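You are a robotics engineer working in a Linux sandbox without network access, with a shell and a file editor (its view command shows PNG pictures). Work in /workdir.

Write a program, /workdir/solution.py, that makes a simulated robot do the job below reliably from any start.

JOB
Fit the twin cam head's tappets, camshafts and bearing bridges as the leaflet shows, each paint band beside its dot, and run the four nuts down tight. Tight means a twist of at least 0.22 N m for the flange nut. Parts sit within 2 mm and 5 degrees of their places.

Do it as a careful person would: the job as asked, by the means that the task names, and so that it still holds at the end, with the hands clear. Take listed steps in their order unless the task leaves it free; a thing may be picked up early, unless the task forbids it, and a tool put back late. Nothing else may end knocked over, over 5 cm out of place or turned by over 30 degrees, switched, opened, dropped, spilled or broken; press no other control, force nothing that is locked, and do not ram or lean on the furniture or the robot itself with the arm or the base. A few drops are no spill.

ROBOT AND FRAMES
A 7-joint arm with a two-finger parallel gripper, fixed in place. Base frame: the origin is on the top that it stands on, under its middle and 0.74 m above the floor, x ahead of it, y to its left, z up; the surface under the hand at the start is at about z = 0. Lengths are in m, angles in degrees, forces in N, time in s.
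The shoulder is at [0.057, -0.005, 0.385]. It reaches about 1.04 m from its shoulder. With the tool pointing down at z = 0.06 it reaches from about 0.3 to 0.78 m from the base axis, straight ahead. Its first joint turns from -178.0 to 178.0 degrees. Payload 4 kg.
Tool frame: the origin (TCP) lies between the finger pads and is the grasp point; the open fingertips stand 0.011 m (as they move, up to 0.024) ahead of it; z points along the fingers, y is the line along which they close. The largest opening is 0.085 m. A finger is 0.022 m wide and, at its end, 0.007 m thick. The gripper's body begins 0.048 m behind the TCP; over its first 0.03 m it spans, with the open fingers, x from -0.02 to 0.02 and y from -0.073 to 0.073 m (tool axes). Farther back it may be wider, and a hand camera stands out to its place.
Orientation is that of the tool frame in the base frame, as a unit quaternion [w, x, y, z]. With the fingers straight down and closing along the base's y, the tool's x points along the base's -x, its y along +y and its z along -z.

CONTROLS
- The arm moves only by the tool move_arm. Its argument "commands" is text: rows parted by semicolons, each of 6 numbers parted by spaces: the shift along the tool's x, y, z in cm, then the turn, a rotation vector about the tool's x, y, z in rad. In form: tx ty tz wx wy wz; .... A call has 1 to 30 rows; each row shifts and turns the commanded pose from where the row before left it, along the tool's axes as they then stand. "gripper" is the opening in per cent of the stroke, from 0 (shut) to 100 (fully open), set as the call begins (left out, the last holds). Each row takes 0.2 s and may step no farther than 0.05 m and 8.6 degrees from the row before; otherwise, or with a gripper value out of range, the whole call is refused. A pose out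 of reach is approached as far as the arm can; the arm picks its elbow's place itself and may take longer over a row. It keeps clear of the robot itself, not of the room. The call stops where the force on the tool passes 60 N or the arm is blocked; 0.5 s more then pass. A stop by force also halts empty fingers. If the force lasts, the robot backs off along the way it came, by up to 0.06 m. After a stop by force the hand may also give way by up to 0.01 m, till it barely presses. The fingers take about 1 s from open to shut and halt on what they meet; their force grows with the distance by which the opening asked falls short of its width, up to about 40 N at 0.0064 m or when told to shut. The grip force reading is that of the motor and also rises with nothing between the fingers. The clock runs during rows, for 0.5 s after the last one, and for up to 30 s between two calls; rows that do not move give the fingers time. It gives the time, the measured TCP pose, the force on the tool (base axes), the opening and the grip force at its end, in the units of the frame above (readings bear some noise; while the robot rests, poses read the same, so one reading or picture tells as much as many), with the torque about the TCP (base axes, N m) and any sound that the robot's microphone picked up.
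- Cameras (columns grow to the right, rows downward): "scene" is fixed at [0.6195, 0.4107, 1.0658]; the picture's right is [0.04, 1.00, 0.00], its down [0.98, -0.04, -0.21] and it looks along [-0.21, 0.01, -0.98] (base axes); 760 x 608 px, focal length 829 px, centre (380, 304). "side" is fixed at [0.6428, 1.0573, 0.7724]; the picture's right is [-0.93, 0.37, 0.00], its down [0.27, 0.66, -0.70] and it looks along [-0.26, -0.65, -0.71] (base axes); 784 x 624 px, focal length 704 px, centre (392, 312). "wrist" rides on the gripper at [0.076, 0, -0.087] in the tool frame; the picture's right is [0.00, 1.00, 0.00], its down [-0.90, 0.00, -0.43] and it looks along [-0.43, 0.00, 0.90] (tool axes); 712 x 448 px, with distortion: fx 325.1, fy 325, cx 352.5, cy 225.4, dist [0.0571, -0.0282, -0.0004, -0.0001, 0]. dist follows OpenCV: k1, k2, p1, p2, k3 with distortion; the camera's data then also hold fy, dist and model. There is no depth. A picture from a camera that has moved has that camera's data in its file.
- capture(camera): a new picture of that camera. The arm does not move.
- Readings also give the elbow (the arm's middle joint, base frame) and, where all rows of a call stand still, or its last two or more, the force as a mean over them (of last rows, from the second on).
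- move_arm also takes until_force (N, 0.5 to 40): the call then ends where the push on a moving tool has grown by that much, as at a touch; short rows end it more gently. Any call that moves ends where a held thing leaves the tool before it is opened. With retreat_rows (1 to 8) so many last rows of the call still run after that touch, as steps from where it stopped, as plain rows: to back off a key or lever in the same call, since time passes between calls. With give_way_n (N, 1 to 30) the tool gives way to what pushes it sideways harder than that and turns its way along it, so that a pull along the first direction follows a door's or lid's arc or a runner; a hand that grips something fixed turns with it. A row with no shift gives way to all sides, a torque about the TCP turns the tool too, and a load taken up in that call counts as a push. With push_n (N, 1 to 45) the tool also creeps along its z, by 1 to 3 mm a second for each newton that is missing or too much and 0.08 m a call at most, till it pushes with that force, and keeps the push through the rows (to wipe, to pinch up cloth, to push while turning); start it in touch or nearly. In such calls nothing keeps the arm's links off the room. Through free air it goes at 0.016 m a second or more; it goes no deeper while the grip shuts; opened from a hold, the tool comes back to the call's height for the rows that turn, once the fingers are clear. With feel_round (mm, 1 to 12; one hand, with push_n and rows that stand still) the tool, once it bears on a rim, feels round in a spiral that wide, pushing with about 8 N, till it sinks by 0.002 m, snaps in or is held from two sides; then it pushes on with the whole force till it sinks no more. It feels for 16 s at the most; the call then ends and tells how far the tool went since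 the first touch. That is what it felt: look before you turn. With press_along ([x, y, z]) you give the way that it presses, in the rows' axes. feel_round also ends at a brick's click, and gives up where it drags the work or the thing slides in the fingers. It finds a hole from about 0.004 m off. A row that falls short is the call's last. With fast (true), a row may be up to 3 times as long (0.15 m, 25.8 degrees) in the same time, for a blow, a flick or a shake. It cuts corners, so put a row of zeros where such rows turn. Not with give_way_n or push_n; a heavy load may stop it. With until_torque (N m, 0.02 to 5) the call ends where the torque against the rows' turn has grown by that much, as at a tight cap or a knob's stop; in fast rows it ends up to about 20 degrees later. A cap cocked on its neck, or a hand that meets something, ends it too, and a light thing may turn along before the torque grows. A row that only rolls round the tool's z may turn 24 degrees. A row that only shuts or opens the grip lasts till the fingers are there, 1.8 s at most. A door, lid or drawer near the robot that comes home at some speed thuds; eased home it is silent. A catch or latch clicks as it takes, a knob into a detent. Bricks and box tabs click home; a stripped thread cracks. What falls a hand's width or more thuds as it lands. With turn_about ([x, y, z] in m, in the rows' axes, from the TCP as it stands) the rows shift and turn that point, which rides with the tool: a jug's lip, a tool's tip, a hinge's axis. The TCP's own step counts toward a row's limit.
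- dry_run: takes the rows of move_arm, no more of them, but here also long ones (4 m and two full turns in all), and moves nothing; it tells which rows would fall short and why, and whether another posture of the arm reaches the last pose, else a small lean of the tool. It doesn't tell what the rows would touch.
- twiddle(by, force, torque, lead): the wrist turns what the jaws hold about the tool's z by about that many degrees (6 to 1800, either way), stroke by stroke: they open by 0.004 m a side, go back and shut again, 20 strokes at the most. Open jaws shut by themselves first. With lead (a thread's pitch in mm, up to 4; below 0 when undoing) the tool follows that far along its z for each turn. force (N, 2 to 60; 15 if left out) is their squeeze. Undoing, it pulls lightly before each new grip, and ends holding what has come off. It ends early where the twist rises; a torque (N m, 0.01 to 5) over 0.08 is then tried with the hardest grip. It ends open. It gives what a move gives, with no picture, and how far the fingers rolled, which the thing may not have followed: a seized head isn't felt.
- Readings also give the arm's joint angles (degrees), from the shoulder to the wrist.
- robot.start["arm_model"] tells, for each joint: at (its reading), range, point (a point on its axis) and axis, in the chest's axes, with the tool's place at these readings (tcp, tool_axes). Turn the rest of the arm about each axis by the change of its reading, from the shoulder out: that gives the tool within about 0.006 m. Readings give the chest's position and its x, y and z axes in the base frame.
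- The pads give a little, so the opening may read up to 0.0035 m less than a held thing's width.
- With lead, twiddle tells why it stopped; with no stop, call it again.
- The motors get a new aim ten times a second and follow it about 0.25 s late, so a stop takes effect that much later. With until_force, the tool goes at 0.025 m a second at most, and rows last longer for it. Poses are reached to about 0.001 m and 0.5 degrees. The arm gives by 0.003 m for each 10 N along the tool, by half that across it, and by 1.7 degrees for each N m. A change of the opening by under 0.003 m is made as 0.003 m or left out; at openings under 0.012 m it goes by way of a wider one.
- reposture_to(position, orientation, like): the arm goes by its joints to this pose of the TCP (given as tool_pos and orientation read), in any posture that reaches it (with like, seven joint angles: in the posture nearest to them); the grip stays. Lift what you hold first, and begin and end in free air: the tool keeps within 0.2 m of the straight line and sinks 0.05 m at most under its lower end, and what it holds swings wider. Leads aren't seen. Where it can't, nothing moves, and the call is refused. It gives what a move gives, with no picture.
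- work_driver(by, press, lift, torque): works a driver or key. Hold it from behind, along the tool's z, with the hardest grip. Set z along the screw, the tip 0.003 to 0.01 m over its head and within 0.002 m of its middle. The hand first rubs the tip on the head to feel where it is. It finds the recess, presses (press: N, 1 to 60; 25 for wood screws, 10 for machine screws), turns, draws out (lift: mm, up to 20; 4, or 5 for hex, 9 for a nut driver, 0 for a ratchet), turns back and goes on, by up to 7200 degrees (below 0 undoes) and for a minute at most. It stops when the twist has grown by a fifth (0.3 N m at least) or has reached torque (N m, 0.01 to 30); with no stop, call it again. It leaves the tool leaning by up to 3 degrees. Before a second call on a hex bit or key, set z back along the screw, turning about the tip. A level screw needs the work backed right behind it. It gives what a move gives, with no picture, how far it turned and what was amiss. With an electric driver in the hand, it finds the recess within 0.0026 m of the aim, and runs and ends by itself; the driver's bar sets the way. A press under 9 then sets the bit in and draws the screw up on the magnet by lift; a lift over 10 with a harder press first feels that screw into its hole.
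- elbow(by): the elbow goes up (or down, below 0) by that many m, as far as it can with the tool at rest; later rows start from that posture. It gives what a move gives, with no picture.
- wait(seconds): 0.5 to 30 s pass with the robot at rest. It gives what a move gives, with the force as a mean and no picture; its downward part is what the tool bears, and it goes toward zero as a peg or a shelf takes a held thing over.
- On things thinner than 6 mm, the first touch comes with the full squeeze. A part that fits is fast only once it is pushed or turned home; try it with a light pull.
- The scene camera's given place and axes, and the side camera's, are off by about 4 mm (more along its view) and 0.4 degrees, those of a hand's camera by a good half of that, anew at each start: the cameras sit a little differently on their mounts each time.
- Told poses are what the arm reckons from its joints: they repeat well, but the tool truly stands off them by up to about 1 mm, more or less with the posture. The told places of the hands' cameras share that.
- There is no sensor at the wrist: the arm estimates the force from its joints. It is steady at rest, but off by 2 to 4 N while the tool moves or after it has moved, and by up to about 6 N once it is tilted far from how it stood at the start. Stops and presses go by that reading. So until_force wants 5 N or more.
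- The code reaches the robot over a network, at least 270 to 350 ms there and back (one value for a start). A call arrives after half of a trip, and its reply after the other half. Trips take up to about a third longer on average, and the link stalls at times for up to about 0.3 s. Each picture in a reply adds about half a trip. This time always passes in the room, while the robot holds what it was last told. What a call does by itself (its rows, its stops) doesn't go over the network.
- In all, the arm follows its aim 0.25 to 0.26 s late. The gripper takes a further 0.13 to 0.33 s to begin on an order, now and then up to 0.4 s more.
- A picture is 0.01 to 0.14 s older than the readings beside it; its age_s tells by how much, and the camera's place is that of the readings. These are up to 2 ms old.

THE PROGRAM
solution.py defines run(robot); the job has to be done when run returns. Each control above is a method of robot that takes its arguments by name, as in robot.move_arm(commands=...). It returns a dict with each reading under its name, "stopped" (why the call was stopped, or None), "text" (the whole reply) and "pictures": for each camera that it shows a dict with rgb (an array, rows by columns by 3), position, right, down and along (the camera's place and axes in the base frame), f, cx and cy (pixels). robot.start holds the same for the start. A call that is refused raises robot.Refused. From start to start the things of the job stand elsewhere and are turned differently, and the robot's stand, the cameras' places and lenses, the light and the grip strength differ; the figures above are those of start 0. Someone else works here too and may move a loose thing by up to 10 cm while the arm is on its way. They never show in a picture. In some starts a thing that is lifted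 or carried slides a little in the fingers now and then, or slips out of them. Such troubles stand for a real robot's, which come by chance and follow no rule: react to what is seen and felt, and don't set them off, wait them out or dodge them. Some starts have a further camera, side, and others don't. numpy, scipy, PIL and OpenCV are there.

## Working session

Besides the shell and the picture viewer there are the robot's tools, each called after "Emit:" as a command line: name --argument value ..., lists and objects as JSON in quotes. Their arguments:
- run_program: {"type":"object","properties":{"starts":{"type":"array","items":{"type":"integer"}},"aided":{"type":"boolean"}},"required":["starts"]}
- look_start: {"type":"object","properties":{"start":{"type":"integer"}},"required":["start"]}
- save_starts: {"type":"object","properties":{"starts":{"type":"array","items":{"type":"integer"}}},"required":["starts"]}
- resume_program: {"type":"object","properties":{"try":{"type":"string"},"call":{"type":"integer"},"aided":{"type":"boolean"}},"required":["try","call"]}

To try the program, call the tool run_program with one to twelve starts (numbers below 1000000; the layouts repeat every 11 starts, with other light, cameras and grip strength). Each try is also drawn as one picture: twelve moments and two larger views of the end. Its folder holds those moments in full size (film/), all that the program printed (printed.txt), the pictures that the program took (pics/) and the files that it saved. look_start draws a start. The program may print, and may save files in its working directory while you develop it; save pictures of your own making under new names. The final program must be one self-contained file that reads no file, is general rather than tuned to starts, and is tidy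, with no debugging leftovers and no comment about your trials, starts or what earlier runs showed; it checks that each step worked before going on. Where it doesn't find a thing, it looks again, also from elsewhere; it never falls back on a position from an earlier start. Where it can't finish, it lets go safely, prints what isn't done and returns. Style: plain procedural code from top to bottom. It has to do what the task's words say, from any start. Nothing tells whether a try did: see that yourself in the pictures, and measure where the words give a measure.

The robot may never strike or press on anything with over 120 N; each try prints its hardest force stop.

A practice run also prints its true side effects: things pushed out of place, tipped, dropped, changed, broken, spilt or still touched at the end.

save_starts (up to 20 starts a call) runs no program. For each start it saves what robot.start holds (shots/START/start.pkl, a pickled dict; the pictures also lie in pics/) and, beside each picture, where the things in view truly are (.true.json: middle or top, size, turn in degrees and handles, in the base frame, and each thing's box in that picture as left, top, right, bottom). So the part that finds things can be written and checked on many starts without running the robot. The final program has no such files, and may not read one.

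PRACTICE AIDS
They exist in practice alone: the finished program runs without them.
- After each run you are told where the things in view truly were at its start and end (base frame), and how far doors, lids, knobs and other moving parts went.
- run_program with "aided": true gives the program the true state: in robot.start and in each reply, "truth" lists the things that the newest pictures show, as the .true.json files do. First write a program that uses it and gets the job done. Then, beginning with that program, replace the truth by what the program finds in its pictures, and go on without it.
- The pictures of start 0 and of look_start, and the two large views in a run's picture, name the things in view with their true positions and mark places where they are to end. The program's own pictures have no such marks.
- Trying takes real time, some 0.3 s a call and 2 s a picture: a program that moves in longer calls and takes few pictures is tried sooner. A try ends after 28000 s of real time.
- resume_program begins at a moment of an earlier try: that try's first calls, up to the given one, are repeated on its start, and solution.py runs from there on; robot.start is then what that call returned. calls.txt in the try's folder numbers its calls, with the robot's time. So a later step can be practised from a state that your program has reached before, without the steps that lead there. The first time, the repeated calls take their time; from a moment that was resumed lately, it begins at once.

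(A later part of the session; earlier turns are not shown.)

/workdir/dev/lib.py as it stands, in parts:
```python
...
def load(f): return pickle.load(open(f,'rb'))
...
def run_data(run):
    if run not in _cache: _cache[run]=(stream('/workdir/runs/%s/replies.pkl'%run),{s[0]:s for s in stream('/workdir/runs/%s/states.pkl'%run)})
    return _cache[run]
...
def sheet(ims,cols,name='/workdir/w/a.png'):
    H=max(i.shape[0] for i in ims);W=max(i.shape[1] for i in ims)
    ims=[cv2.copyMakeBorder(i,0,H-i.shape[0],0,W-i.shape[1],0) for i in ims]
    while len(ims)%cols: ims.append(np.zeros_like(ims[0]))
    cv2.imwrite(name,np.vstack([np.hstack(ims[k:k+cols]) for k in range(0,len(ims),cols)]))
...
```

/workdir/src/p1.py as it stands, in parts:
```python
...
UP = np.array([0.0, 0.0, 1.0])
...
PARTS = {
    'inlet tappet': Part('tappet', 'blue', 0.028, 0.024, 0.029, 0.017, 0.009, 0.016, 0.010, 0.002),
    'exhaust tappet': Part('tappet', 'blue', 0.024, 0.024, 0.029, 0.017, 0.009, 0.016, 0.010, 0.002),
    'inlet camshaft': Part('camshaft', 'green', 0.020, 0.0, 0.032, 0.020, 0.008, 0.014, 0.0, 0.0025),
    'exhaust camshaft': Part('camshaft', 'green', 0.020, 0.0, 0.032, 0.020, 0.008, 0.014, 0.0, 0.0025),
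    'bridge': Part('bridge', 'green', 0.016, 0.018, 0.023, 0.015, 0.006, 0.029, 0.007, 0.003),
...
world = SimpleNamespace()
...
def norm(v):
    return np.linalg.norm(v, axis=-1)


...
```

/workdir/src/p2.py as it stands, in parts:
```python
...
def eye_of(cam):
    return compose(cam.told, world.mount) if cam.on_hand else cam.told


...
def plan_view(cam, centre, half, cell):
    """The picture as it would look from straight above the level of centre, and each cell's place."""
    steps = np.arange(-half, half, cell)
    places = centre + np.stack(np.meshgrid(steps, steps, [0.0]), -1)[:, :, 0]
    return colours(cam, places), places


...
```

View /workdir/w/a.png

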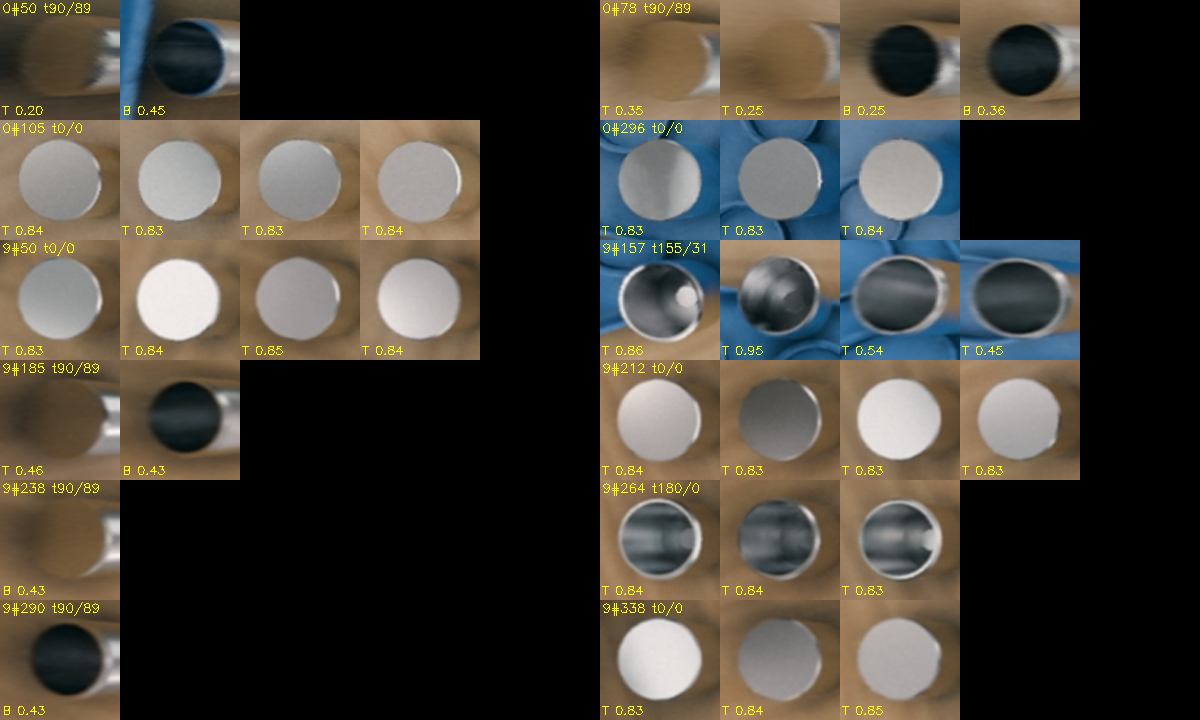

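```bash
cd /workdir && cat > w/t56.py <<'E'
exec(open('/workdir/w/insp.py').read())
import sys
data=load(sys.argv[1])
s=np.linspace(-0.02,0.02,80); r=np.hypot(*np.meshgrid(s,s))
for kind in ('exhaust','inlet'):
  for d in data:
    if kind not in d.kind: continue
    R=PARTS[d.kind].width/2
    for z,f,im in d.ends:
        g=im.mean(2)
        prof=[np.nanmedian(g[(r>R+a/1000-0.0003)&(r<R+a/1000+0.0003)]) for a in (-4,-3,-2,-1.5,-1,-0.5,0,1,3)]
        inner=g[r<R-0.003]
        print('%-7s %-6s %s f%.2f in %4.0f p10 %4.0f p90 %4.0f'%(kind,d.name,'T' if z==0 else 'B',f,np.nanmedian(inner),*np.nanpercentile(inner,[10,90])),np.round(prof))
E
python3 w/t56.py w/ends020.pkl 2>&1 | sed 's/\. / /g'
```

```text
exhaust 0#158  T f0.28 in   28 p10   26 p90   30 [29 29 31 32 32 39 52 63 71.]
exhaust 0#158  T f0.33 in   28 p10   25 p90   32 [28 28 31 34 38 50 59 66 73.]
exhaust 0#158  B f0.29 in    9 p10    8 p90   15 [10 11 17 23 31 35 39 49 57.]
exhaust 0#158  B f0.36 in    9 p10    8 p90   11 [10 11 17 22 27 31 35 46 61.]
exhaust 0#183  T f0.84 in   42 p10   36 p90   52 [ 42  41  41  43  45  50  77 127 129.]
exhaust 0#183  T f0.82 in   57 p10   48 p90   65 [ 57  58  58  57  55  54  76 122 124.]
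exhaust 0#183  T f0.84 in   32 p10   28 p90   38 [ 31  30  31  31  32  34  64 116 116.]
exhaust 0#219  T f0.45 in    8 p10    7 p90   10 [ 8  9 18 35 63 77 79 83 94.]
exhaust 0#244  T f0.84 in    8 p10    7 p90    9 [  8   8  13  28  35  49  73 120 120.]
exhaust 0#244  T f0.83 in   10 p10    8 p90   11 [ 10  10  16  39  46  52  88 132 132.]
exhaust 0#244  T f0.84 in    7 p10    6 p90    8 [  7   7   8  18  21  30  62 105 105.]
exhaust 0#347  T f0.18 in  nan p10  nan p90  nan [nan nan nan nan nan nan nan nan nan]
exhaust 0#372  B f0.25 in    9 p10    7 p90   22 [10 11 39 56 70 74 76 80 92.]
exhaust 0#372  T f0.35 in   31 p10   27 p90   36 [33 35 36 39 60 74 76 80 96.]
exhaust 0#372  T f0.24 in   43 p10   38 p90   57 [47 49 54 68 76 77 79 81 93.]
exhaust 0#397  T f0.84 in   42 p10   36 p90   52 [ 43  42  42  44  45  50  75 126 129.]
exhaust 0#397  T f0.82 in   57 p10   48 p90   64 [ 56  56  57  56  53  49  79 116 119.]
exhaust 0#397  T f0.83 in   29 p10   26 p90   32 [ 29  28  28  28  27  33  60 111 113.]
exhaust 0#433  B f0.46 in    8 p10    7 p90   11 [ 8  9 17 41 67 70 74 83 90.]
exhaust 0#458  T f0.84 in    9 p10    8 p90   11 [ 10   9  13  32  37  47  75 129 132.]
exhaust 0#458  T f0.82 in    8 p10    7 p90    9 [  8   8  16  32  35  41  68 112 114.]
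exhaust 0#458  T f0.83 in    7 p10    6 p90    9 [  8   7  10  20  25  36  73 104 110.]
exhaust 9#103  T f0.83 in   12 p10   10 p90   13 [ 12  12  18  28  32  49  80 114 115.]
exhaust 9#103  T f0.83 in   10 p10    9 p90   11 [10 10 29 35 37 49 59 83 89.]
exhaust 9#103  T f0.85 in   12 p10   11 p90   13 [12 13 17 26 29 39 49 80 88.]
exhaust 9#103  T f0.85 in   13 p10   12 p90   14 [ 12  13  23  32  38  49  67 100 105.]
exhaust 9#395  B f0.13 in   98 p10   15 p90  145 [127 133 135 138 139 140 142 143 147.]
exhaust 9#395  B f0.41 in   14 p10   12 p90   79 [ 15  31  74  96 107 114 119 123 124.]
exhaust 9#395  T f0.14 in   76 p10   70 p90   85 [ 77  79  83  86  92  98 102 108 119.]
exhaust 9#420  T f0.83 in   68 p10   56 p90   88 [ 65  65  64  63  57  54  71  97 104.]
exhaust 9#420  T f0.83 in   31 p10   30 p90   33 [31 32 31 31 32 42 61 86 89.]
exhaust 9#420  T f0.84 in   45 p10   38 p90   53 [43 42 43 41 44 47 53 89 99.]
exhaust 9#450  B f0.46 in   12 p10   11 p90   19 [12 12 24 40 61 68 71 76 81.]
exhaust 9#476  T f0.83 in   46 p10   40 p90   59 [ 45  44  45  47  46  55  73 106 113.]
exhaust 9#476  T f0.83 in   22 p10   20 p90   24 [22 22 22 22 24 32 47 85 92.]
exhaust 9#476  T f0.83 in   46 p10   42 p90   51 [ 44  43  42  41  39  40  51  91 102.]
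inlet   0#50   B f0.45 in   28 p10   17 p90   48 [28 28 32 35 38 44 56 80 83.]
inlet   0#50   T f0.20 in   62 p10   56 p90   67 [63 64 66 63 64 64 61 59 60.]
inlet   0#78   B f0.25 in   18 p10   14 p90   32 [ 19  21  57  71  77  83  94 104 111.]
inlet   0#78   T f0.35 in   97 p10   80 p90  107 [ 96  97  98  99  99 100 100 103 112.]
inlet   0#78   T f0.25 in   92 p10   77 p90  101 [ 94  95  96  96  96  96  97 101 110.]
inlet   0#78   B f0.36 in   30 p10   14 p90   42 [ 17  26  48  74  81  91  97 101 109.]
inlet   0#105  T f0.84 in  151 p10  142 p90  165 [152 150 150 152 155 148 127 115 117.]
inlet   0#105  T f0.83 in  182 p10  168 p90  190 [181 182 181 182 180 167 126 119 120.]
inlet   0#105  T f0.83 in  150 p10  142 p90  167 [148 148 147 147 149 145 126 116 118.]
inlet   0#105  T f0.84 in  166 p10  164 p90  168 [166 166 166 166 166 163 145 129 129.]
inlet   0#296  T f0.83 in  135 p10  116 p90  172 [141 144 147 147 146 137 107  86  88.]
inlet   0#296  T f0.83 in  135 p10  133 p90  138 [135 135 136 136 136 129 107  78  82.]
inlet   0#296  T f0.84 in  171 p10  163 p90  181 [170 171 171 174 169 152 125 103 108.]
inlet   9#50   T f0.83 in  154 p10  146 p90  175 [154 153 155 155 155 145 129 112 113.]
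inlet   9#50   T f0.84 in  235 p10  233 p90  237 [235 235 235 235 229 192 142 107 109.]
inlet   9#50   T f0.85 in  155 p10  149 p90  163 [154 155 155 156 154 143 110  87  88.]
inlet   9#50   T f0.84 in  191 p10  173 p90  212 [188 188 189 188 178 155 121  97 103.]
inlet   9#157  T f0.86 in   89 p10   38 p90  154 [ 97  98 107 132 154 157 130 100  99.]
inlet   9#157  T f0.95 in   67 p10   31 p90  146 [ 57  90  91  91  89  91  95  99 101.]
inlet   9#157  T f0.54 in   80 p10   47 p90  110 [ 79  83  87  89  88  91 105 119 103.]
inlet   9#157  T f0.45 in   55 p10   37 p90   77 [ 45  42  54  63  87 106 115 110 107.]
inlet   9#185  T f0.46 in   65 p10   54 p90   71 [66 67 68 68 68 69 70 74 81.]
inlet   9#185  B f0.43 in   33 p10   18 p90   57 [26 35 51 65 69 75 79 84 86.]
inlet   9#212  T f0.84 in  180 p10  167 p90  202 [177 176 175 182 176 164 131 102 108.]
inlet   9#212  T f0.83 in   95 p10   79 p90  119 [ 94  95  94 104 114 112 102  90  96.]
inlet   9#212  T f0.83 in  218 p10  204 p90  224 [217 217 216 213 202 175 135 107 108.]
inlet   9#212  T f0.83 in  175 p10  164 p90  189 [175 175 175 176 171 157 132 110 115.]
inlet   9#238  B f0.43 in   77 p10   63 p90   86 [78 78 78 78 78 79 80 82 86.]
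inlet   9#264  T f0.84 in   86 p10   52 p90  125 [ 90  91 120 147 151 145 125 100 106.]
inlet   9#264  T f0.84 in   77 p10   52 p90  104 [ 76  77  94 108 109  98  87  84  90.]
inlet   9#264  T f0.83 in   94 p10   56 p90  140 [ 91  84 124 161 165 140 122 104 109.]
inlet   9#290  B f0.43 in   29 p10   16 p90   43 [26 32 47 60 64 68 73 84 85.]
inlet   9#338  T f0.83 in  225 p10  211 p90  228 [223 221 220 216 200 172 130  82  83.]
inlet   9#338  T f0.84 in  132 p10  112 p90  147 [133 132 133 132 131 126 116  89  86.]
inlet   9#338  T f0.85 in  172 p10  170 p90  176 [172 172 172 171 165 147 126 111 114.]
```

```bash
cd /workdir && awk '/#290 pic/{f=1} f{print} /#320 /{if(f) exit}' runs/020_start9/log.txt | cut -c1-230 | grep -v " dry " | head -60; echo; grep -vE "^ *#| dry " runs/020_start2/log.txt | cut -c1-200 | sed -n 1,200p | grep -E "DROP|suspects|INSPECT|find_part|lying_at|Error|survey" | head -70
```

```text
> survey [ 41.  339.3   2.5] [inlet camshaft exhaust camshaft bridge] -0.0933
< survey  pic12
> survey [648.8 316.5   2.5] [inlet tappet exhaust tappet nut] 1.04
< survey  pic14
  DROP inlet tappet [429.2 267.5 170. ]
  > find_part inlet tappet [411.4 270.5   0. ] 4
    > survey [411.4 270.5   0. ] .. -2.243
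    < survey  pic41
    > survey [411.4 270.5   0. ] .. 0.8991
    < survey  pic43
    > suspects inlet tappet [pic41 pic43] [411.4 270.5   0. ]
      < lying_at  {score=0.7863 edges=0.5084 hue=0.6947 pose=<[325.9 109.5  14. ] y180.0 tilt90 to180>}
      < lying_at  {score=0.7928 edges=0.4864 hue=0.7662 pose=<[491.4 116.5  15. ] y0.0 tilt90 to0>}
      < lying_at  {score=0.8178 edges=0.5256 hue=0.7304 pose=<[526.4 105.5  15. ] y180.0 tilt90 to180>}
      < lying_at  {score=0.6106 edges=0.3059 hue=0.7617 pose=<[156.4 124.   15. ] y180.0 tilt90 to180>}
      < lying_at  {score=0.78 edges=0.5839 hue=0.4903 pose=<[212.4 515.   12. ] y0.0 tilt90 to0>}
      < lying_at  {score=0.8025 edges=0.5609 hue=0.6039 pose=<[150.9 516.5  12. ] y0.0 tilt90 to0>}
      < lying_at  {score=0.3393 edges=0.3237 hue=0.03905 pose=<[620.4 469.   15. ] y0.0 tilt90 to0>}
      < lying_at  {score=0.3173 edges=0.3778 hue=-0.1513 pose=<[595.9 438.   16. ] y0.0 tilt90 to0>}
      < lying_at  {score=0.65 edges=0.2928 hue=0.893 pose=<[255.4 372.5  86. ] y0.0>}
      < lying_at  {score=0.7516 edges=0.3984 hue=0.8829 pose=<[227.1 287.5  82.2] y169.9 tilt72 to172>}
      < lying_at  {score=0.7721 edges=0.4189 hue=0.8829 pose=<[438.4 339.   74. ] y180.0 tilt90 to180>}
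      < lying_at  {score=0.8375 edges=0.4972 hue=0.8897 pose=<[439.3 260.2  73.7] y85.0 tilt90 to82>}
      < lying_at  {score=0.7788 edges=0.421 hue=0.8946 pose=<[239.6 324.4  75.3] y-85.9 tilt87 to-99>}
      < lying_at  {score=0.7259 edges=0.3961 hue=0.8244 pose=<[398.  353.5  75. ] y-15.0 tilt90 to-15>}
      < lying_at  {score=0.6991 edges=0.4313 hue=0.8695 pose=<[343.  343.7  91.3] y-18.7 tilt75 to-20>}
      < lying_at  {score=0.6118 edges=0.2732 hue=0.8609 pose=<[293.2 341.2  81.4] y-100.6 tilt83 to-96>}
    < suspects  [[437.5 248.3  73.7] [538.4 105.5  15. ] [450.4 339.   74. ]]
    INSPECT inlet tappet #44 got False truth [639. 258.  17.] y-167 tilt0
      < lying_at  {score=0.6142 edges=0.283 hue=0.8279 pose=<[551.8  98.5  21.1] y0.0 tilt65 to0>}
    INSPECT inlet tappet #57 got False truth [639. 258.  17.] y-167 tilt0
    INSPECT inlet tappet #58 got False truth [639. 258.  17.] y-167 tilt0
    > survey [434.7 313.3   0.8] .. -2.283
    < survey  pic60
    > survey [434.7 313.3   0.8] .. 0.8588
    < survey  pic62
    > suspects inlet tappet [pic60 pic62] [434.7 313.3   0.8]
      < lying_at  {score=0.8438 edges=0.546 hue=0.7447 pose=<[159.7 113.8  15. ] y180.0 tilt90 to180>}
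      < lying_at  {score=0.7254 edges=0.4386 hue=0.7171 pose=<[188.2 516.8  14. ] y0.0 tilt90 to0>}
      < lying_at  {score=0.63 edges=0.3159 hue=0.7852 pose=<[305.5 116.4  13. ] y165.0 tilt90 to165>}
      < lying_at  {score=0.5821 edges=0.2657 hue=0.7911 pose=<[529.4  95.9  16. ] y165.0 tilt90 to165>}
      < lying_at  {score=0.3976 edges=0.08336 hue=0.7857 pose=<[564.9 565.1  16. ] y-165.0 tilt90 to-165>}
      < lying_at  {score=0.5649 edges=0.285 hue=0.6999 pose=<[336.7 515.3  15. ] y0.0 tilt90 to0>}
      < lying_at  {score=0.4136 edges=0.1261 hue=0.7188 pose=<[285.4 581.8  13. ] y105.0 tilt90 to105>}
      < lying_at  {score=0.5497 edges=0.2601 hue=0.7239 pose=<[564.7 515.8  14. ] y0.0 tilt90 to0>}
      < lying_at  {score=0.7666 edges=0.4156 hue=0.8774 pose=<[249.3 283.2  74.5] y172.2 tilt111 to-11>}
      < lying_at  {score=0.827 edges=0.4709 hue=0.8902 pose=<[438.2 260.8  74.6] y-110.5 tilt91 to81>}
      < lying_at  {score=0.686 edges=0.3328 hue=0.8829 pose=<[247.4 381.2  75.8] y-26.8 tilt101 to156>}
      < lying_at  {score=0.8135 edges=0.456 hue=0.8935 pose=<[456.5 345.5  75.5] y-103.5 tilt95 to77>}
      < lying_at  {score=0.7579 edges=0.399 hue=0.8972 pose=<[244.6 338.9  76. ] y75.0 tilt90 to75>}
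      < lying_at  {score=0.6118 edges=0.2581 hue=0.8843 pose=<[328.2 277.3  78. ] y0.0 tilt90 to0>}
      < lying_at  {score=0.7798 edges=0.46 hue=0.7994 pose=<[377.8 272.5  89.8] y1.7 tilt13 to125>}
      < lying_at  {score=0.6046 edges=0.267 hue=0.8441 pose=<[314.  294.9  77. ] y75.0 tilt90 to75>}
    < suspects  [[436.3 248.9  74.8] [453.8 333.9  76.5] [379.4 270.3  78.1]]
    INSPECT inlet tappet #63 got False truth [639. 258.  17.] y-167 tilt0
    INSPECT inlet tappet #64 got False truth [639. 258.  17.] y-167 tilt0
      < lying_at  {score=0.5806 edges=0.27 hue=0.7763 pose=<[387.9 270.6  91. ] y-144.0 tilt25 to-144>}
    INSPECT inlet tappet #77 got False truth [639. 258.  17.] y-167 tilt0
    > survey [252.1 316.2   0.8] .. -2.611
    < survey  pic79
    > survey [252.1 316.2   0.8] .. 0.5304
    < survey  pic81
    > suspects inlet tappet [pic79 pic81] [252.1 316.2   0.8]
      < lying_at  {score=0.752 edges=0.4773 hue=0.6867 pose=<[114.8 349.7  17. ] y165.0 tilt90 to165>}
      < lying_at  {score=0.9235 edges=0.6346 hue=0.7812 pose=<[ 47.5 359.4  16.3] y-23.4 tilt98 to169>}
      < lying_at  {score=0.7867 edges=0.5092 hue=0.6938 pose=<[  3.6 518.2  12. ] y0.0 tilt90 to0>}
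      < lying_at  {score=0.7458 edges=0.4545 hue=0.7282 pose=<[525.6 106.7  12. ] y0.0 tilt90 to0>}
      < lying_at  {score=0.7384 edges=0.4757 hue=0.6568 pose=<[113.7 189.6  12. ] y105.0 tilt90 to105>}
      < lying_at  {score=0.7105 edges=0.4268 hue=0.7092 pose=<[353.6 113.3  16. ] y-165.0 tilt90 to-165>}
      < lying_at  {score=0.5586 edges=0.2724 hue=0.7155 pose=<[153.6 514.7  16. ] y0.0 tilt90 to0>}
```

```bash
cd /workdir && grep -n "INSPECT inlet tappet #290" runs/020_start9/log.txt; n=$(grep -n "INSPECT inlet tappet #290" runs/020_start9/log.txt | cut -d: -f1); sed -n "$n,+32p" runs/020_start9/log.txt | cut -c1-220 | grep -v " dry "; grep -A12 "> find_part" runs/020_start9/log.txt | grep -E "find_part|pic wrist|survey" | cut -c1-100; cat dev/build.py
```

```text
492:  INSPECT inlet tappet #290 got [452.6 209.1  14. ] tilt90 truth [453. 208.  14.] y90 tilt90
  INSPECT inlet tappet #290 got [452.6 209.1  14. ] tilt90 truth [453. 208.  14.] y90 tilt90
  > set_aside {kind=inlet tappet pose=<[440.6 209.1  14. ] y180.0 tilt90 to180> stray=True}
    < plan_aside  {price=9.267 pose=<[440.6 209.1  14. ] y180.0 tilt90 to180> grip=<[-13.2   0.   -0.9] y180.0 l[-50.   0.]> tool=<[441.5 209.1  27.2] y-0.0 l[40.  0.]> width=0.028 rank=0 miss=0.1745 stance=<[ 0.   0.  2
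    #294 t742.9 1r <[452.8 210.2 170.6] y89.0 l[-0.3  0.2]> e[-0.1  0.1  0.1] F[-2.9  0.1 -1. ] T0.01 g39.7/0 j7 175 gap=0.04 
    #295 t747.1 15r <[441.4 208.9 209.4] y0.2 l[40.2  0.4]> e[-0.1 -0.2 -0.6] F[ 1.3  0.6 -1.2] T0.04 g39.7/0 j7 47  
    #297 t757.0 41r <[438.8 209.5  46.6] y0.4 l[40.1  0.3]> e[-2.7  0.4 -0.6] F[ 0.4 -0.7  1. ] T0.31 g39.7/0 j7 29 until_force=14 
    < lower_to  -0.0006308
    #298 t758.8 5r <[439.  209.8  26.3] y0.4 l[40.2  0.3]> e[-2.5  0.7 -0.9] F[0.2 0.3 0.8] T0.14 g39.7/0 j7 29 until_force=7 
    < lower_to  -0.0009308
    #299 t760.5 1r <[438.7 209.6  26.5] y0.4 l[40.2  0.3]> e[-2.8  0.5 -0.7] F[0.2 0.3 1.2] T0.14 g27.5/36 j7 29 gap=0 
    > set_down <[460.4 198.1  30.1] y-30.0 l[-39.8   0.6]>
      #300 t764.8 17r <[457.7 197.8 209.5] y-29.6 l[-39.8   0.8]> e[-2.7 -0.3 -0.5] F[ 0.1  2.5 -0.8] T0.23 g27.5/36 j7 91  
      #302 t774.7 40r <[458.7 199.2  47.1] y-29.6 l[-39.8   0.8]> e[-1.7  1.1 -3. ] F[-0.2  2.3 -0.8] T0.27 g27.5/36 j7 99 until_force=14 
      < lower_to  -0.003022
      #303 t777.0 7r <[459.9 199.1  30.3] y-29.6 l[-39.8   0.8]> e[-0.5  1.   4.2] F[-0.7  1.9  0.4] T0.26 g27.5/36 j7 100 until_force=6 stopped in row 7: the force on the tool changed by as much as was asked; the comman
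      < lower_to  0.004178
      #304 t778.8 1r <[460.  199.   30.3] y-29.6 l[-39.8   0.8]> e[-0.4  0.9  0. ] F[ 0.   1.1 -1.3] T0.26 g32.4/0 j7 100 gap=0.0325 
      #305 t780.2 3r <[458.9 199.3  70.4] y-29.7 l[-39.8   0.8]> e[-1.5  1.2  0.1] F[ 1.   1.7 -3.4] T0.02 g32.4/0 j7 98  
    < set_down  True
  < set_aside  <[449.8 203.7  26.1] y150.0>
  > inspect inlet tappet [449.8 203.7  14.1] <[449.8 203.7  26.1] y150.0>
    #306 t782.1 1r <[458.9 199.3  70. ] y-29.6 l[-39.9   0.7]> e[-1.5  1.2 -0.3] F[ 0.9  1.8 -3.4] T0.01 g85.3/0 j7 98 gap=0.0852 
    #307 t786.1 16r <[446.4 196.1 170.2] y-107.2 l[-0.3 -0. ]> e[-0.7  1.2  0.2] F[-2.   0.1 -0.3] T0.04 g85.3/0 j7 -9  
    #308 t791.3 4r <[445.9 196.5  63.3] y-107.0 l[-0.3 -0. ]> e[-1.2  1.6 -0.6] F[-0.6  0.7 -0.1] T0.08 g85.3/0 j7 -16 until_force=12 
    #309 pic wrist settle[-0.1 -0.2  0.2] e[-0.  0. -0.]
    #310 t795.9 16r <[457.8 201.2 170. ] y-17.4 l[0.2 0. ]> e[-0.8  0.2  0. ] F[-2.1  0.1  0.3] T-0.09 g85.3/0 j7 77  
    #311 t801.0 4r <[458.1 201.2  64. ] y-17.6 l[0.2 0. ]> e[-0.5  0.2  0.2] F[0.5 1.  0.6] T0.10 g85.3/0 j7 72 until_force=12 
    #312 pic wrist settle[-0.  -0.2 -0.1] e[-0.2  0.   0. ]
    #313 t805.7 16r <[452.6 212.7 170. ] y72.6 l[ 0.  -0.2]> e[0.  0.3 0. ] F[-0.5  1.3 -1.3] T-0.05 g85.3/0 j7 162  
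    #314 t810.8 4r <[452.4 212.4  63.6] y72.8 l[ 0.  -0.2]> e[-0.2 -0.  -0.2] F[-0.7  0.7 -0.2] T0.06 g85.3/0 j7 160 until_force=12 
    #315 pic wrist settle[-0.1  0.4 -0.1] e[-0.2  0.2 -0.2]
    #316 t813.8 16r <[450.3 211.4 169.5] y89.4 l[-0.2 -0.1]> e[ 9.2  5.  -0.5] F[-0.1  0.5 -0.7] T0.08 g85.3/0 j7 175  out of reach, approached as far as the arm can: row 7 (row 7: joint 7 at its end (1 is at the shoulde
  > find_part inlet tappet [491.2 -95.6   0. ] 4
      #28 pic wrist settle[-0.4  0.4 -0.4] e[-0.1  0.5 -0.6]
    #31 pic wrist settle[-0.1  0.1 -0.2] e[ 0.   0.  -0.2]
    #33 pic wrist settle[ 0.5  0.  -0.4] e[-0.1  0.1 -0.1]
    > survey [491.2 -95.6   0. ] .. -2.137
  > find_part exhaust tappet [499.2 -94.8   0. ] 4
      #81 pic wrist settle[-0.1  0.1 -0.4] e[-0.3  0.1 -0.3]
    #84 pic wrist settle[ 0.  -0.1 -0.2] e[-0.  -0.3 -0.4]
    #86 pic wrist settle[-0.2  0.2 -0.2] e[ 0.1 -0.  -0.3]
    > survey [499.2 -94.8   0. ] .. -2.142
  > find_part inlet tappet [ 609.  -220.8    0. ] 3
      #135 pic wrist settle[0.2 0.4 0. ] e[-0.   0.3  0.2]
    #138 pic wrist settle[0.4 0.2 0. ] e[ 0.  -0.1  0.2]
    #140 pic wrist settle[-0.2 -0.1 -0.1] e[ 0.1 -0.1  0.1]
    > survey [ 609.  -220.8    0. ] .. -1.973
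  > find_part inlet tappet [449.8 203.7   0. ] 3
      #318 pic wrist settle[ 0.1  0.6 -0.8] e[ 0. -0.  0.]
    #321 pic wrist settle[-0.1 -0.2 -0.5] e[-0.4 -0.   0.1]
    #323 pic wrist settle[-0.  -0.2  0.1] e[ 0.1  0.3 -0.2]
    > survey [449.8 203.7   0. ] .. -2.618
  > find_part exhaust tappet [487.4 -62.2   0. ] 3
      #375 pic wrist settle[0.  0.1 0.1] e[-0.   0.6  0. ]
    #378 pic wrist settle[-0.2 -0.1 -0.1] e[-0.1  0.  -0.3]
    #380 pic wrist settle[ 0.2  0.1 -0.2] e[ 0.1 -0.1 -0.2]
    > survey [487.4 -62.2   0. ] .. 0.9303
import sys,re
src=''.join(open('/workdir/src/%s.py'%f).read() for f in ('p1','p2','p3'))
def dev_source(extra=''):
    names=set(re.findall(r'^def (\w+)',src,re.M))
    enter=[n for n in 'learn_camera find_head survey find_part fit_part pick insert run_down suspects inspect set_aside set_down seated press find_nut_again'.split() if n in names]
    exit_=[n for n in 'fit parts_in plan_for head_in calibrate height_over find_nut lower_to feel_in lying_at right_way_round at_rest plan_aside hollowness'.split() if n in names]
    return src+'\nTRACE_ENTER=%r\nTRACE_EXIT=%r\n'%(enter,exit_)+open('/workdir/dev/tail.py').read()+extra
if __name__=='__main__':
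    if sys.argv[1:]==['final']: out=src
    else: out=dev_source(''.join('\n'+open(f).read() for f in sys.argv[1:]))
    compile(out,'solution','exec'); open('/workdir/solution.py','w').write(out); print(len(out.split('\n')),'lines')
```

```bash
cd /workdir && python3 - <<'E'
exec(open('/workdir/w/insp.py').read())
run='020_start9'
R,S=run_data(run)
for n in (287,290,309,312,315,318):
    if R[n][0]=='capture':
        t=R[n][2]['truth']; t=t['things'] if isinstance(t,dict) else t
        print(n,[(x['centre'],x.get('tilt')) for x in t if x['name']=='inlet tappet' and x['centre'][2]<0.016])
# difference tests
def diff(a,b):
    A=at(run,a); B=at(run,b)
    fa,pl=plan_view(A,world.head[0]*[1,1,0]+0.02*UP,0.55,0.002); fb,_=plan_view(B,world.head[0]*[1,1,0]+0.02*UP,0.55,0.002)
    print(a,b,norm(eye_of(A)[0]-eye_of(B)[0]),np.nanmean(fa),np.nanmean(fb))
    d=norm(cv2.GaussianBlur(fa-fb,None,1.0))/(norm(fa)+norm(fb)+60)
    return [np.nan_to_num(fb).clip(0,255).astype(np.uint8)[:,:,::-1],cv2.cvtColor((np.nan_to_num(d)*1000).clip(0,255).astype(np.uint8),cv2.COLOR_GRAY2BGR)]
ims=diff(31,84)+diff(33,86)+diff(31,378)+diff(33,380)
ims=[cv2.resize(i[:,100:450],None,fx=0.85,fy=0.85) for i in ims]
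sheet(ims,4)
E
```

```text
309 [([0.464, 0.122, 0.012], 0)]
312 [([0.464, 0.122, 0.012], 0)]
315 [([0.464, 0.122, 0.012], 0)]
318 [([0.464, 0.122, 0.012], 0)]
31 84 0.000790502360468197 126.783676 129.2779
33 86 0.0007949167988507249 143.11827 143.90735
31 378 0.22189624601540664 126.78517 150.15614
33 380 0.22076505457558065 143.12646 125.10491
```

View /workdir/w/a.png

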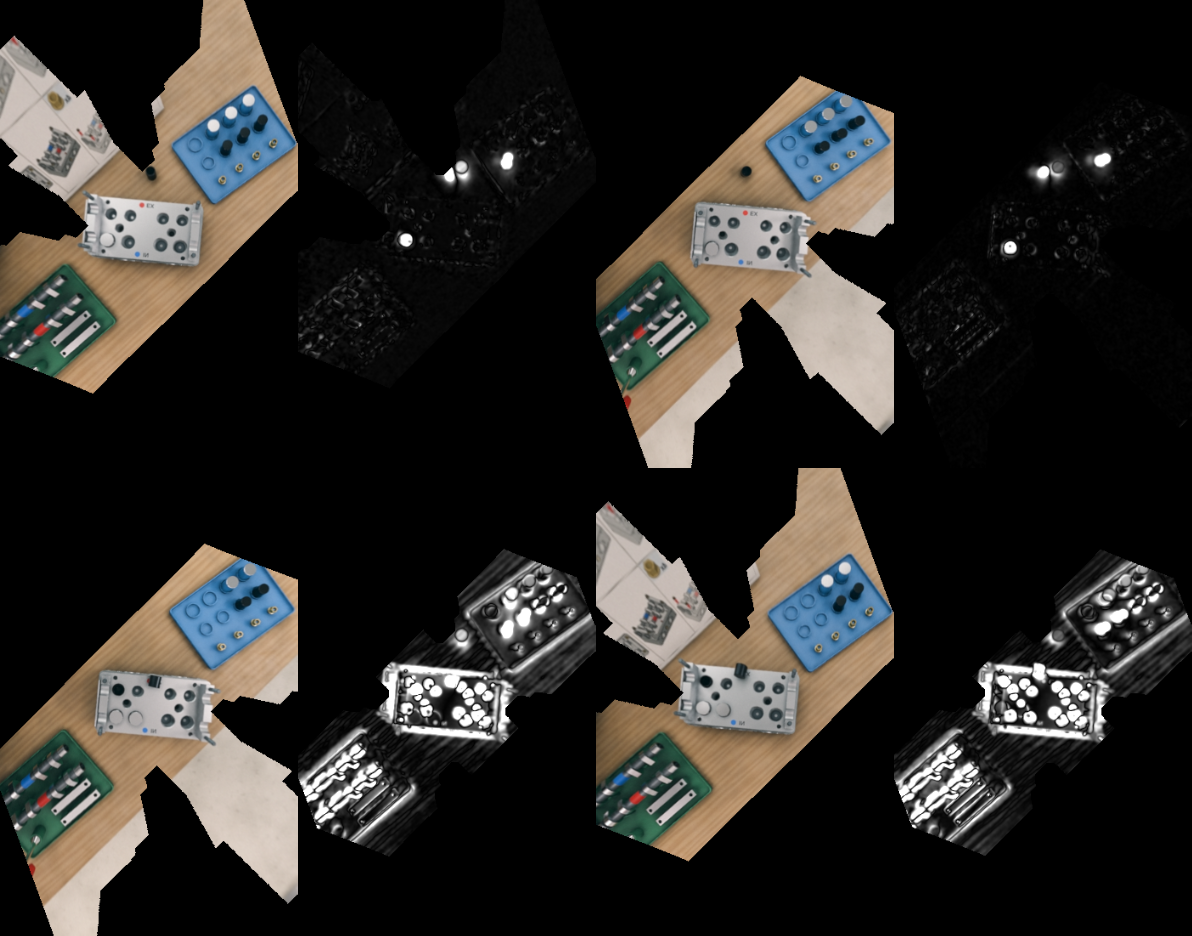

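```bash
cd /workdir && grep -B6 "INSPECT" runs/020_start2/log.txt | grep -E "INSPECT|lying_at" | cut -c1-170; tail -22 runs/020_start2/log.txt | cut -c1-160; cat dev/ed.py; cat dev/x_drop.py | head -50; ls w/t4*.py w/t5*.py | xargs wc -l
```

```text
      < lying_at  {score=0.6991 edges=0.4313 hue=0.8695 pose=<[343.  343.7  91.3] y-18.7 tilt75 to-20>}
      < lying_at  {score=0.6118 edges=0.2732 hue=0.8609 pose=<[293.2 341.2  81.4] y-100.6 tilt83 to-96>}
    INSPECT inlet tappet #44 got False truth [639. 258.  17.] y-167 tilt0
      < lying_at  {score=0.6142 edges=0.283 hue=0.8279 pose=<[551.8  98.5  21.1] y0.0 tilt65 to0>}
    INSPECT inlet tappet #57 got False truth [639. 258.  17.] y-167 tilt0
    INSPECT inlet tappet #58 got False truth [639. 258.  17.] y-167 tilt0
      < lying_at  {score=0.7798 edges=0.46 hue=0.7994 pose=<[377.8 272.5  89.8] y1.7 tilt13 to125>}
      < lying_at  {score=0.6046 edges=0.267 hue=0.8441 pose=<[314.  294.9  77. ] y75.0 tilt90 to75>}
    INSPECT inlet tappet #63 got False truth [639. 258.  17.] y-167 tilt0
    INSPECT inlet tappet #64 got False truth [639. 258.  17.] y-167 tilt0
      < lying_at  {score=0.5806 edges=0.27 hue=0.7763 pose=<[387.9 270.6  91. ] y-144.0 tilt25 to-144>}
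    INSPECT inlet tappet #77 got False truth [639. 258.  17.] y-167 tilt0
      < lying_at  {score=0.6275 edges=0.3272 hue=0.7509 pose=<[ 81.6 356.6  26. ] y0.0 tilt65 to0>}
    INSPECT inlet tappet #94 got False truth [118. 181.  14.] y-82 tilt90
      < lying_at  {score=0.6359 edges=0.307 hue=0.8224 pose=<[295.  282.   83.1] y-51.4 tilt65 to-51>}
    INSPECT inlet tappet #107 got False truth [118. 181.  14.] y-82 tilt90
      < lying_at  {score=0.8955 edges=0.5386 hue=0.8924 pose=<[446.  303.8  83.3] y-102.9 tilt65 to-103>}
    INSPECT inlet tappet #120 got [448.5 314.4  78.2] tilt115 truth [639. 258.  17.] y-167 tilt0
      < lying_at  {score=0.6072 edges=0.2523 hue=0.8874 pose=<[306.  277.4  78. ] y180.0 tilt90 to180>}
      < lying_at  {score=0.66 edges=0.3677 hue=0.8597 pose=<[275.2 287.3  81.9] y0.8 tilt103 to177>}
    INSPECT inlet tappet #141 got False truth [639. 258.  17.] y-167 tilt0
    INSPECT inlet tappet #142 got False truth [639. 258.  17.] y-167 tilt0
    INSPECT inlet tappet #143 got False truth [118. 181.  14.] y-82 tilt90
      < lying_at  {score=0.7971 edges=0.4748 hue=0.8058 pose=<[377.8 272.6  89.8] y1.7 tilt13 to126>}
      < lying_at  {score=0.5848 edges=0.2339 hue=0.8771 pose=<[298.4 274.3  77.2] y84.2 tilt93 to-96>}
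    INSPECT inlet tappet #148 got False truth [639. 258.  17.] y-167 tilt0
      < lying_at  {score=0.6059 edges=0.2845 hue=0.8084 pose=<[387.3 283.8  78.2] y120.0 tilt90 to120>}
    INSPECT inlet tappet #161 got False truth [639. 258.  17.] y-167 tilt0
    INSPECT inlet tappet #162 got False truth [639. 258.  17.] y-167 tilt0
      < lying_at  {score=0.7148 edges=0.4164 hue=0.7462 pose=<[ 43.1 360.   26.1] y171.4 tilt65 to171>}
    INSPECT inlet tappet #179 got [ 53.8 358.4  21. ] tilt115 truth [118. 181.  14.] y-82 tilt90
      < lying_at  {score=0.5692 edges=0.2347 hue=0.8363 pose=<[292.7 285.3  85.4] y-51.8 tilt58 to-54>}
    INSPECT inlet tappet #203 got False truth [118. 181.  14.] y-82 tilt90
      < lying_at  {score=0.5843 edges=0.2591 hue=0.8129 pose=<[284.5 328.2  87.5] y105.9 tilt45 to106>}
    INSPECT inlet tappet #216 got False truth [118. 181.  14.] y-82 tilt90
      < lying_at  {score=0.6356 edges=0.2905 hue=0.8628 pose=<[247.6 351.1  87.7] y63.4 tilt47 to67>}
    INSPECT inlet tappet #229 got False truth [118. 181.  14.] y-82 tilt90
      < lying_at  {score=0.609 edges=0.2941 hue=0.8077 pose=<[384.6 275.4  92.4] y0.7 tilt30 to-22>}
    INSPECT inlet tappet #246 got False truth [639. 258.  17.] y-167 tilt0
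      < lying_at  {score=0.6005 edges=0.2658 hue=0.8367 pose=<[373.9 323.1  84.3] y154.3 tilt65 to154>}
    INSPECT inlet tappet #259 got False truth [639. 258.  17.] y-167 tilt0
      < lying_at  {score=0.59 edges=0.2592 hue=0.8271 pose=<[375.2 322.8  83.5] y154.3 tilt65 to154>}
    INSPECT inlet tappet #272 got False truth [639. 258.  17.] y-167 tilt0
      < lying_at  {score=0.6969 edges=0.412 hue=0.7321 pose=<[ 43.5 360.2  25.6] y171.4 tilt65 to171>}
    INSPECT inlet tappet #289 got [ 54.3 358.6  20.6] tilt115 truth [118. 181.  14.] y-82 tilt90
  File "solution.py", line 1038, in lying_at
    return ranked(kind, poses + [pulled_in(kind, pose, cams) for pose in poses], cams, np.zeros((1, 3)), True)[0]
                                 ~~~~~~~~~^^^^^^^^^^^^^^^^^^
  File "solution.py", line 1028, in pulled_in
    return fit(kind, pose, cams, free, spans, whole=True).pose
           ~~~^^^^^^^^^^^^^^^^^^^^^^^^^^^^^^^^^^^^^^^^^^^
  File "solution.py", line 1908, in g
    if name == 'fit' and caller in ('<listcomp>', 'parts_in', 'head_in', 'pulled_in'): return f(*a, **kw)
                                                                                              ~^^^^^^^^^^
  File "solution.py", line 745, in fit
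    found = [find_edges(cam, outline_of(kind, pose, cam, whole), span) for cam in cams]
             ~~~~~~~~~~^^^^^^^^^^^^^^^^^^^^^^^^^^^^^^^^^^^^^^^^^^^^^^^
  File "solution.py", line 706, in find_edges
    values = colours(cam, points[:, None] + normals[:, None] * offsets[:, None])
  File "solution.py", line 488, in colours
    return sampled(cam.image, project(cam, points))
  File "solution.py", line 483, in sampled
    values = cv2.remap(image, grid, None, cv2.INTER_LINEAR, borderMode=cv2.BORDER_CONSTANT, borderValue=(np.nan,) * 3)
cv2.error: OpenCV(4.12.0) /io/opencv/modules/imgproc/src/imgwarp.cpp:1703: error: (-215:Assertion failed) !_map1.empty() in function 'remap'


END mount [-0.4  1.7 -5.1] [-0.  -2.3 -1. ] balance [101.2 100.4  98.5]
import re
def sub(f,a,b,n=1):
    p=open('/workdir/src/%s.py'%f).read(); assert p.count(a)>=1,(f,a); assert n is None or p.count(a)==n,(p.count(a),a)
    open('/workdir/src/%s.py'%f,'w').write(p.replace(a,b))
def setdef(f,name,text):
    """replace a top-level def (text may hold several, or be empty)"""
    p=open('/workdir/src/%s.py'%f).read(); a=re.search(r'^def %s\('%name,p,re.M).start(); m=re.compile(r'\n\n\n(?=\S)').search(p,a)
    rest=p[m.end():] if m else ''
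    t=text.strip('\n'); p=p[:a]+(t+('\n\n\n' if rest else '\n') if t else '')+rest
    open('/workdir/src/%s.py'%f,'w').write(p.rstrip('\n')+'\n')
def do_job(todo):
    rng = np.random.default_rng(int(arm.robot.start['pictures']['scene']['rgb'].sum()) % 100000)
    learn_camera(); find_trays()
    for colour in ('green', 'blue'): survey_tray(colour)
    dropped = []
    order = ['inlet tappet', 'nut', 'exhaust tappet', 'nut', 'bridge', ['inlet camshaft', 'exhaust camshaft'][rng.integers(2)]]
    for kind in order:
        if not loose(kind): continue
        place = [p for k, p in todo if k == kind][0]
        set_jaws(opening(kind))
        thing = min(loose(kind), key=lambda thing: norm(thing.pose[0] - world.head[0]))
        plan = plan_for(thing, place)
        world.loose = [other for other in world.loose if other is not thing]
        if not (plan and pick(thing, plan)): continue
        a, b = aloft(arm.aim), aloft(tool_for(plan.put))
        s = rng.uniform(0.15, 0.9)
        yaw, lean = yaw_and_lean(a[1])
        lean = lean + vec(rng.uniform(-35, 35), rng.uniform(-35, 35)) * DEG * (0.4 if 'cam' in kind else 1)
        p = a[0] + s * (b[0] - a[0])
        travel(drawn_in((p + 0.01 * UP, attitude(yaw, lean))))
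        set_jaws(0.05); world.held = None
        move((arm.aim[0], attitude(yaw)))
        look_at(vec(*p[:2], 0.02), 0.33)
        truth = arm.robot.capture(camera='wrist')['truth']; truth = truth['things'] if isinstance(truth, dict) else truth
        name = {'nut': 'flange nut', 'bridge': 'bearing bridge'}.get(kind, kind)
        known = [t.pose[0] for t in loose(kind)] + [d[1] for d in dropped if d[0] == kind]
        new = [t for t in truth if t['name'] == name and all(norm(vec(*t['centre'][:2]) - k[:2]) > 0.012 for k in known)]
        log('DROP', kind, 'from', show(p), 'truth', new)
        if not new: continue
        c = vec(*new[0]['centre']); dropped.append((kind, c))
        cams = []
        first = 1 if wrist_roll() > 0 else -1
        for roll in (110, 0, -110):
            cams.append(look_at(c, 0.2, first * roll * DEG).n)
        low = raised(arm.aim, 0)
        axes = arm.aim[1]; low = (c - axes @ (CAMERA + 0.15 * unit(vec(-0.35, 0, 0.94))), axes)
        pts = top_points(head_boxes() + world.driver + [b for t in world.loose for b in part_boxes(t.kind, t.pose)])
        if min(clearance(raised(low, u), 0.05, pts) for u in (0, .03, .06)) > 0.012 and in_reach(low):
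            move(aloft(low), low); cams.append(snapshot().n); move(aloft(low))
        log('VIEWS', kind, list(c), cams)
    todo.clear()
   11 w/t4.py
    8 w/t40.py
   12 w/t41.py
    8 w/t42.py
    7 w/t43.py
    9 w/t44.py
    5 w/t45.py
   12 w/t46.py
    8 w/t47.py
    8 w/t48.py
   27 w/t5.py
    8 w/t50.py
   18 w/t51.py
   38 w/t52.py
    8 w/t53.py
   19 w/t54.py
   12 w/t55.py
   13 w/t56.py
  231 total
```

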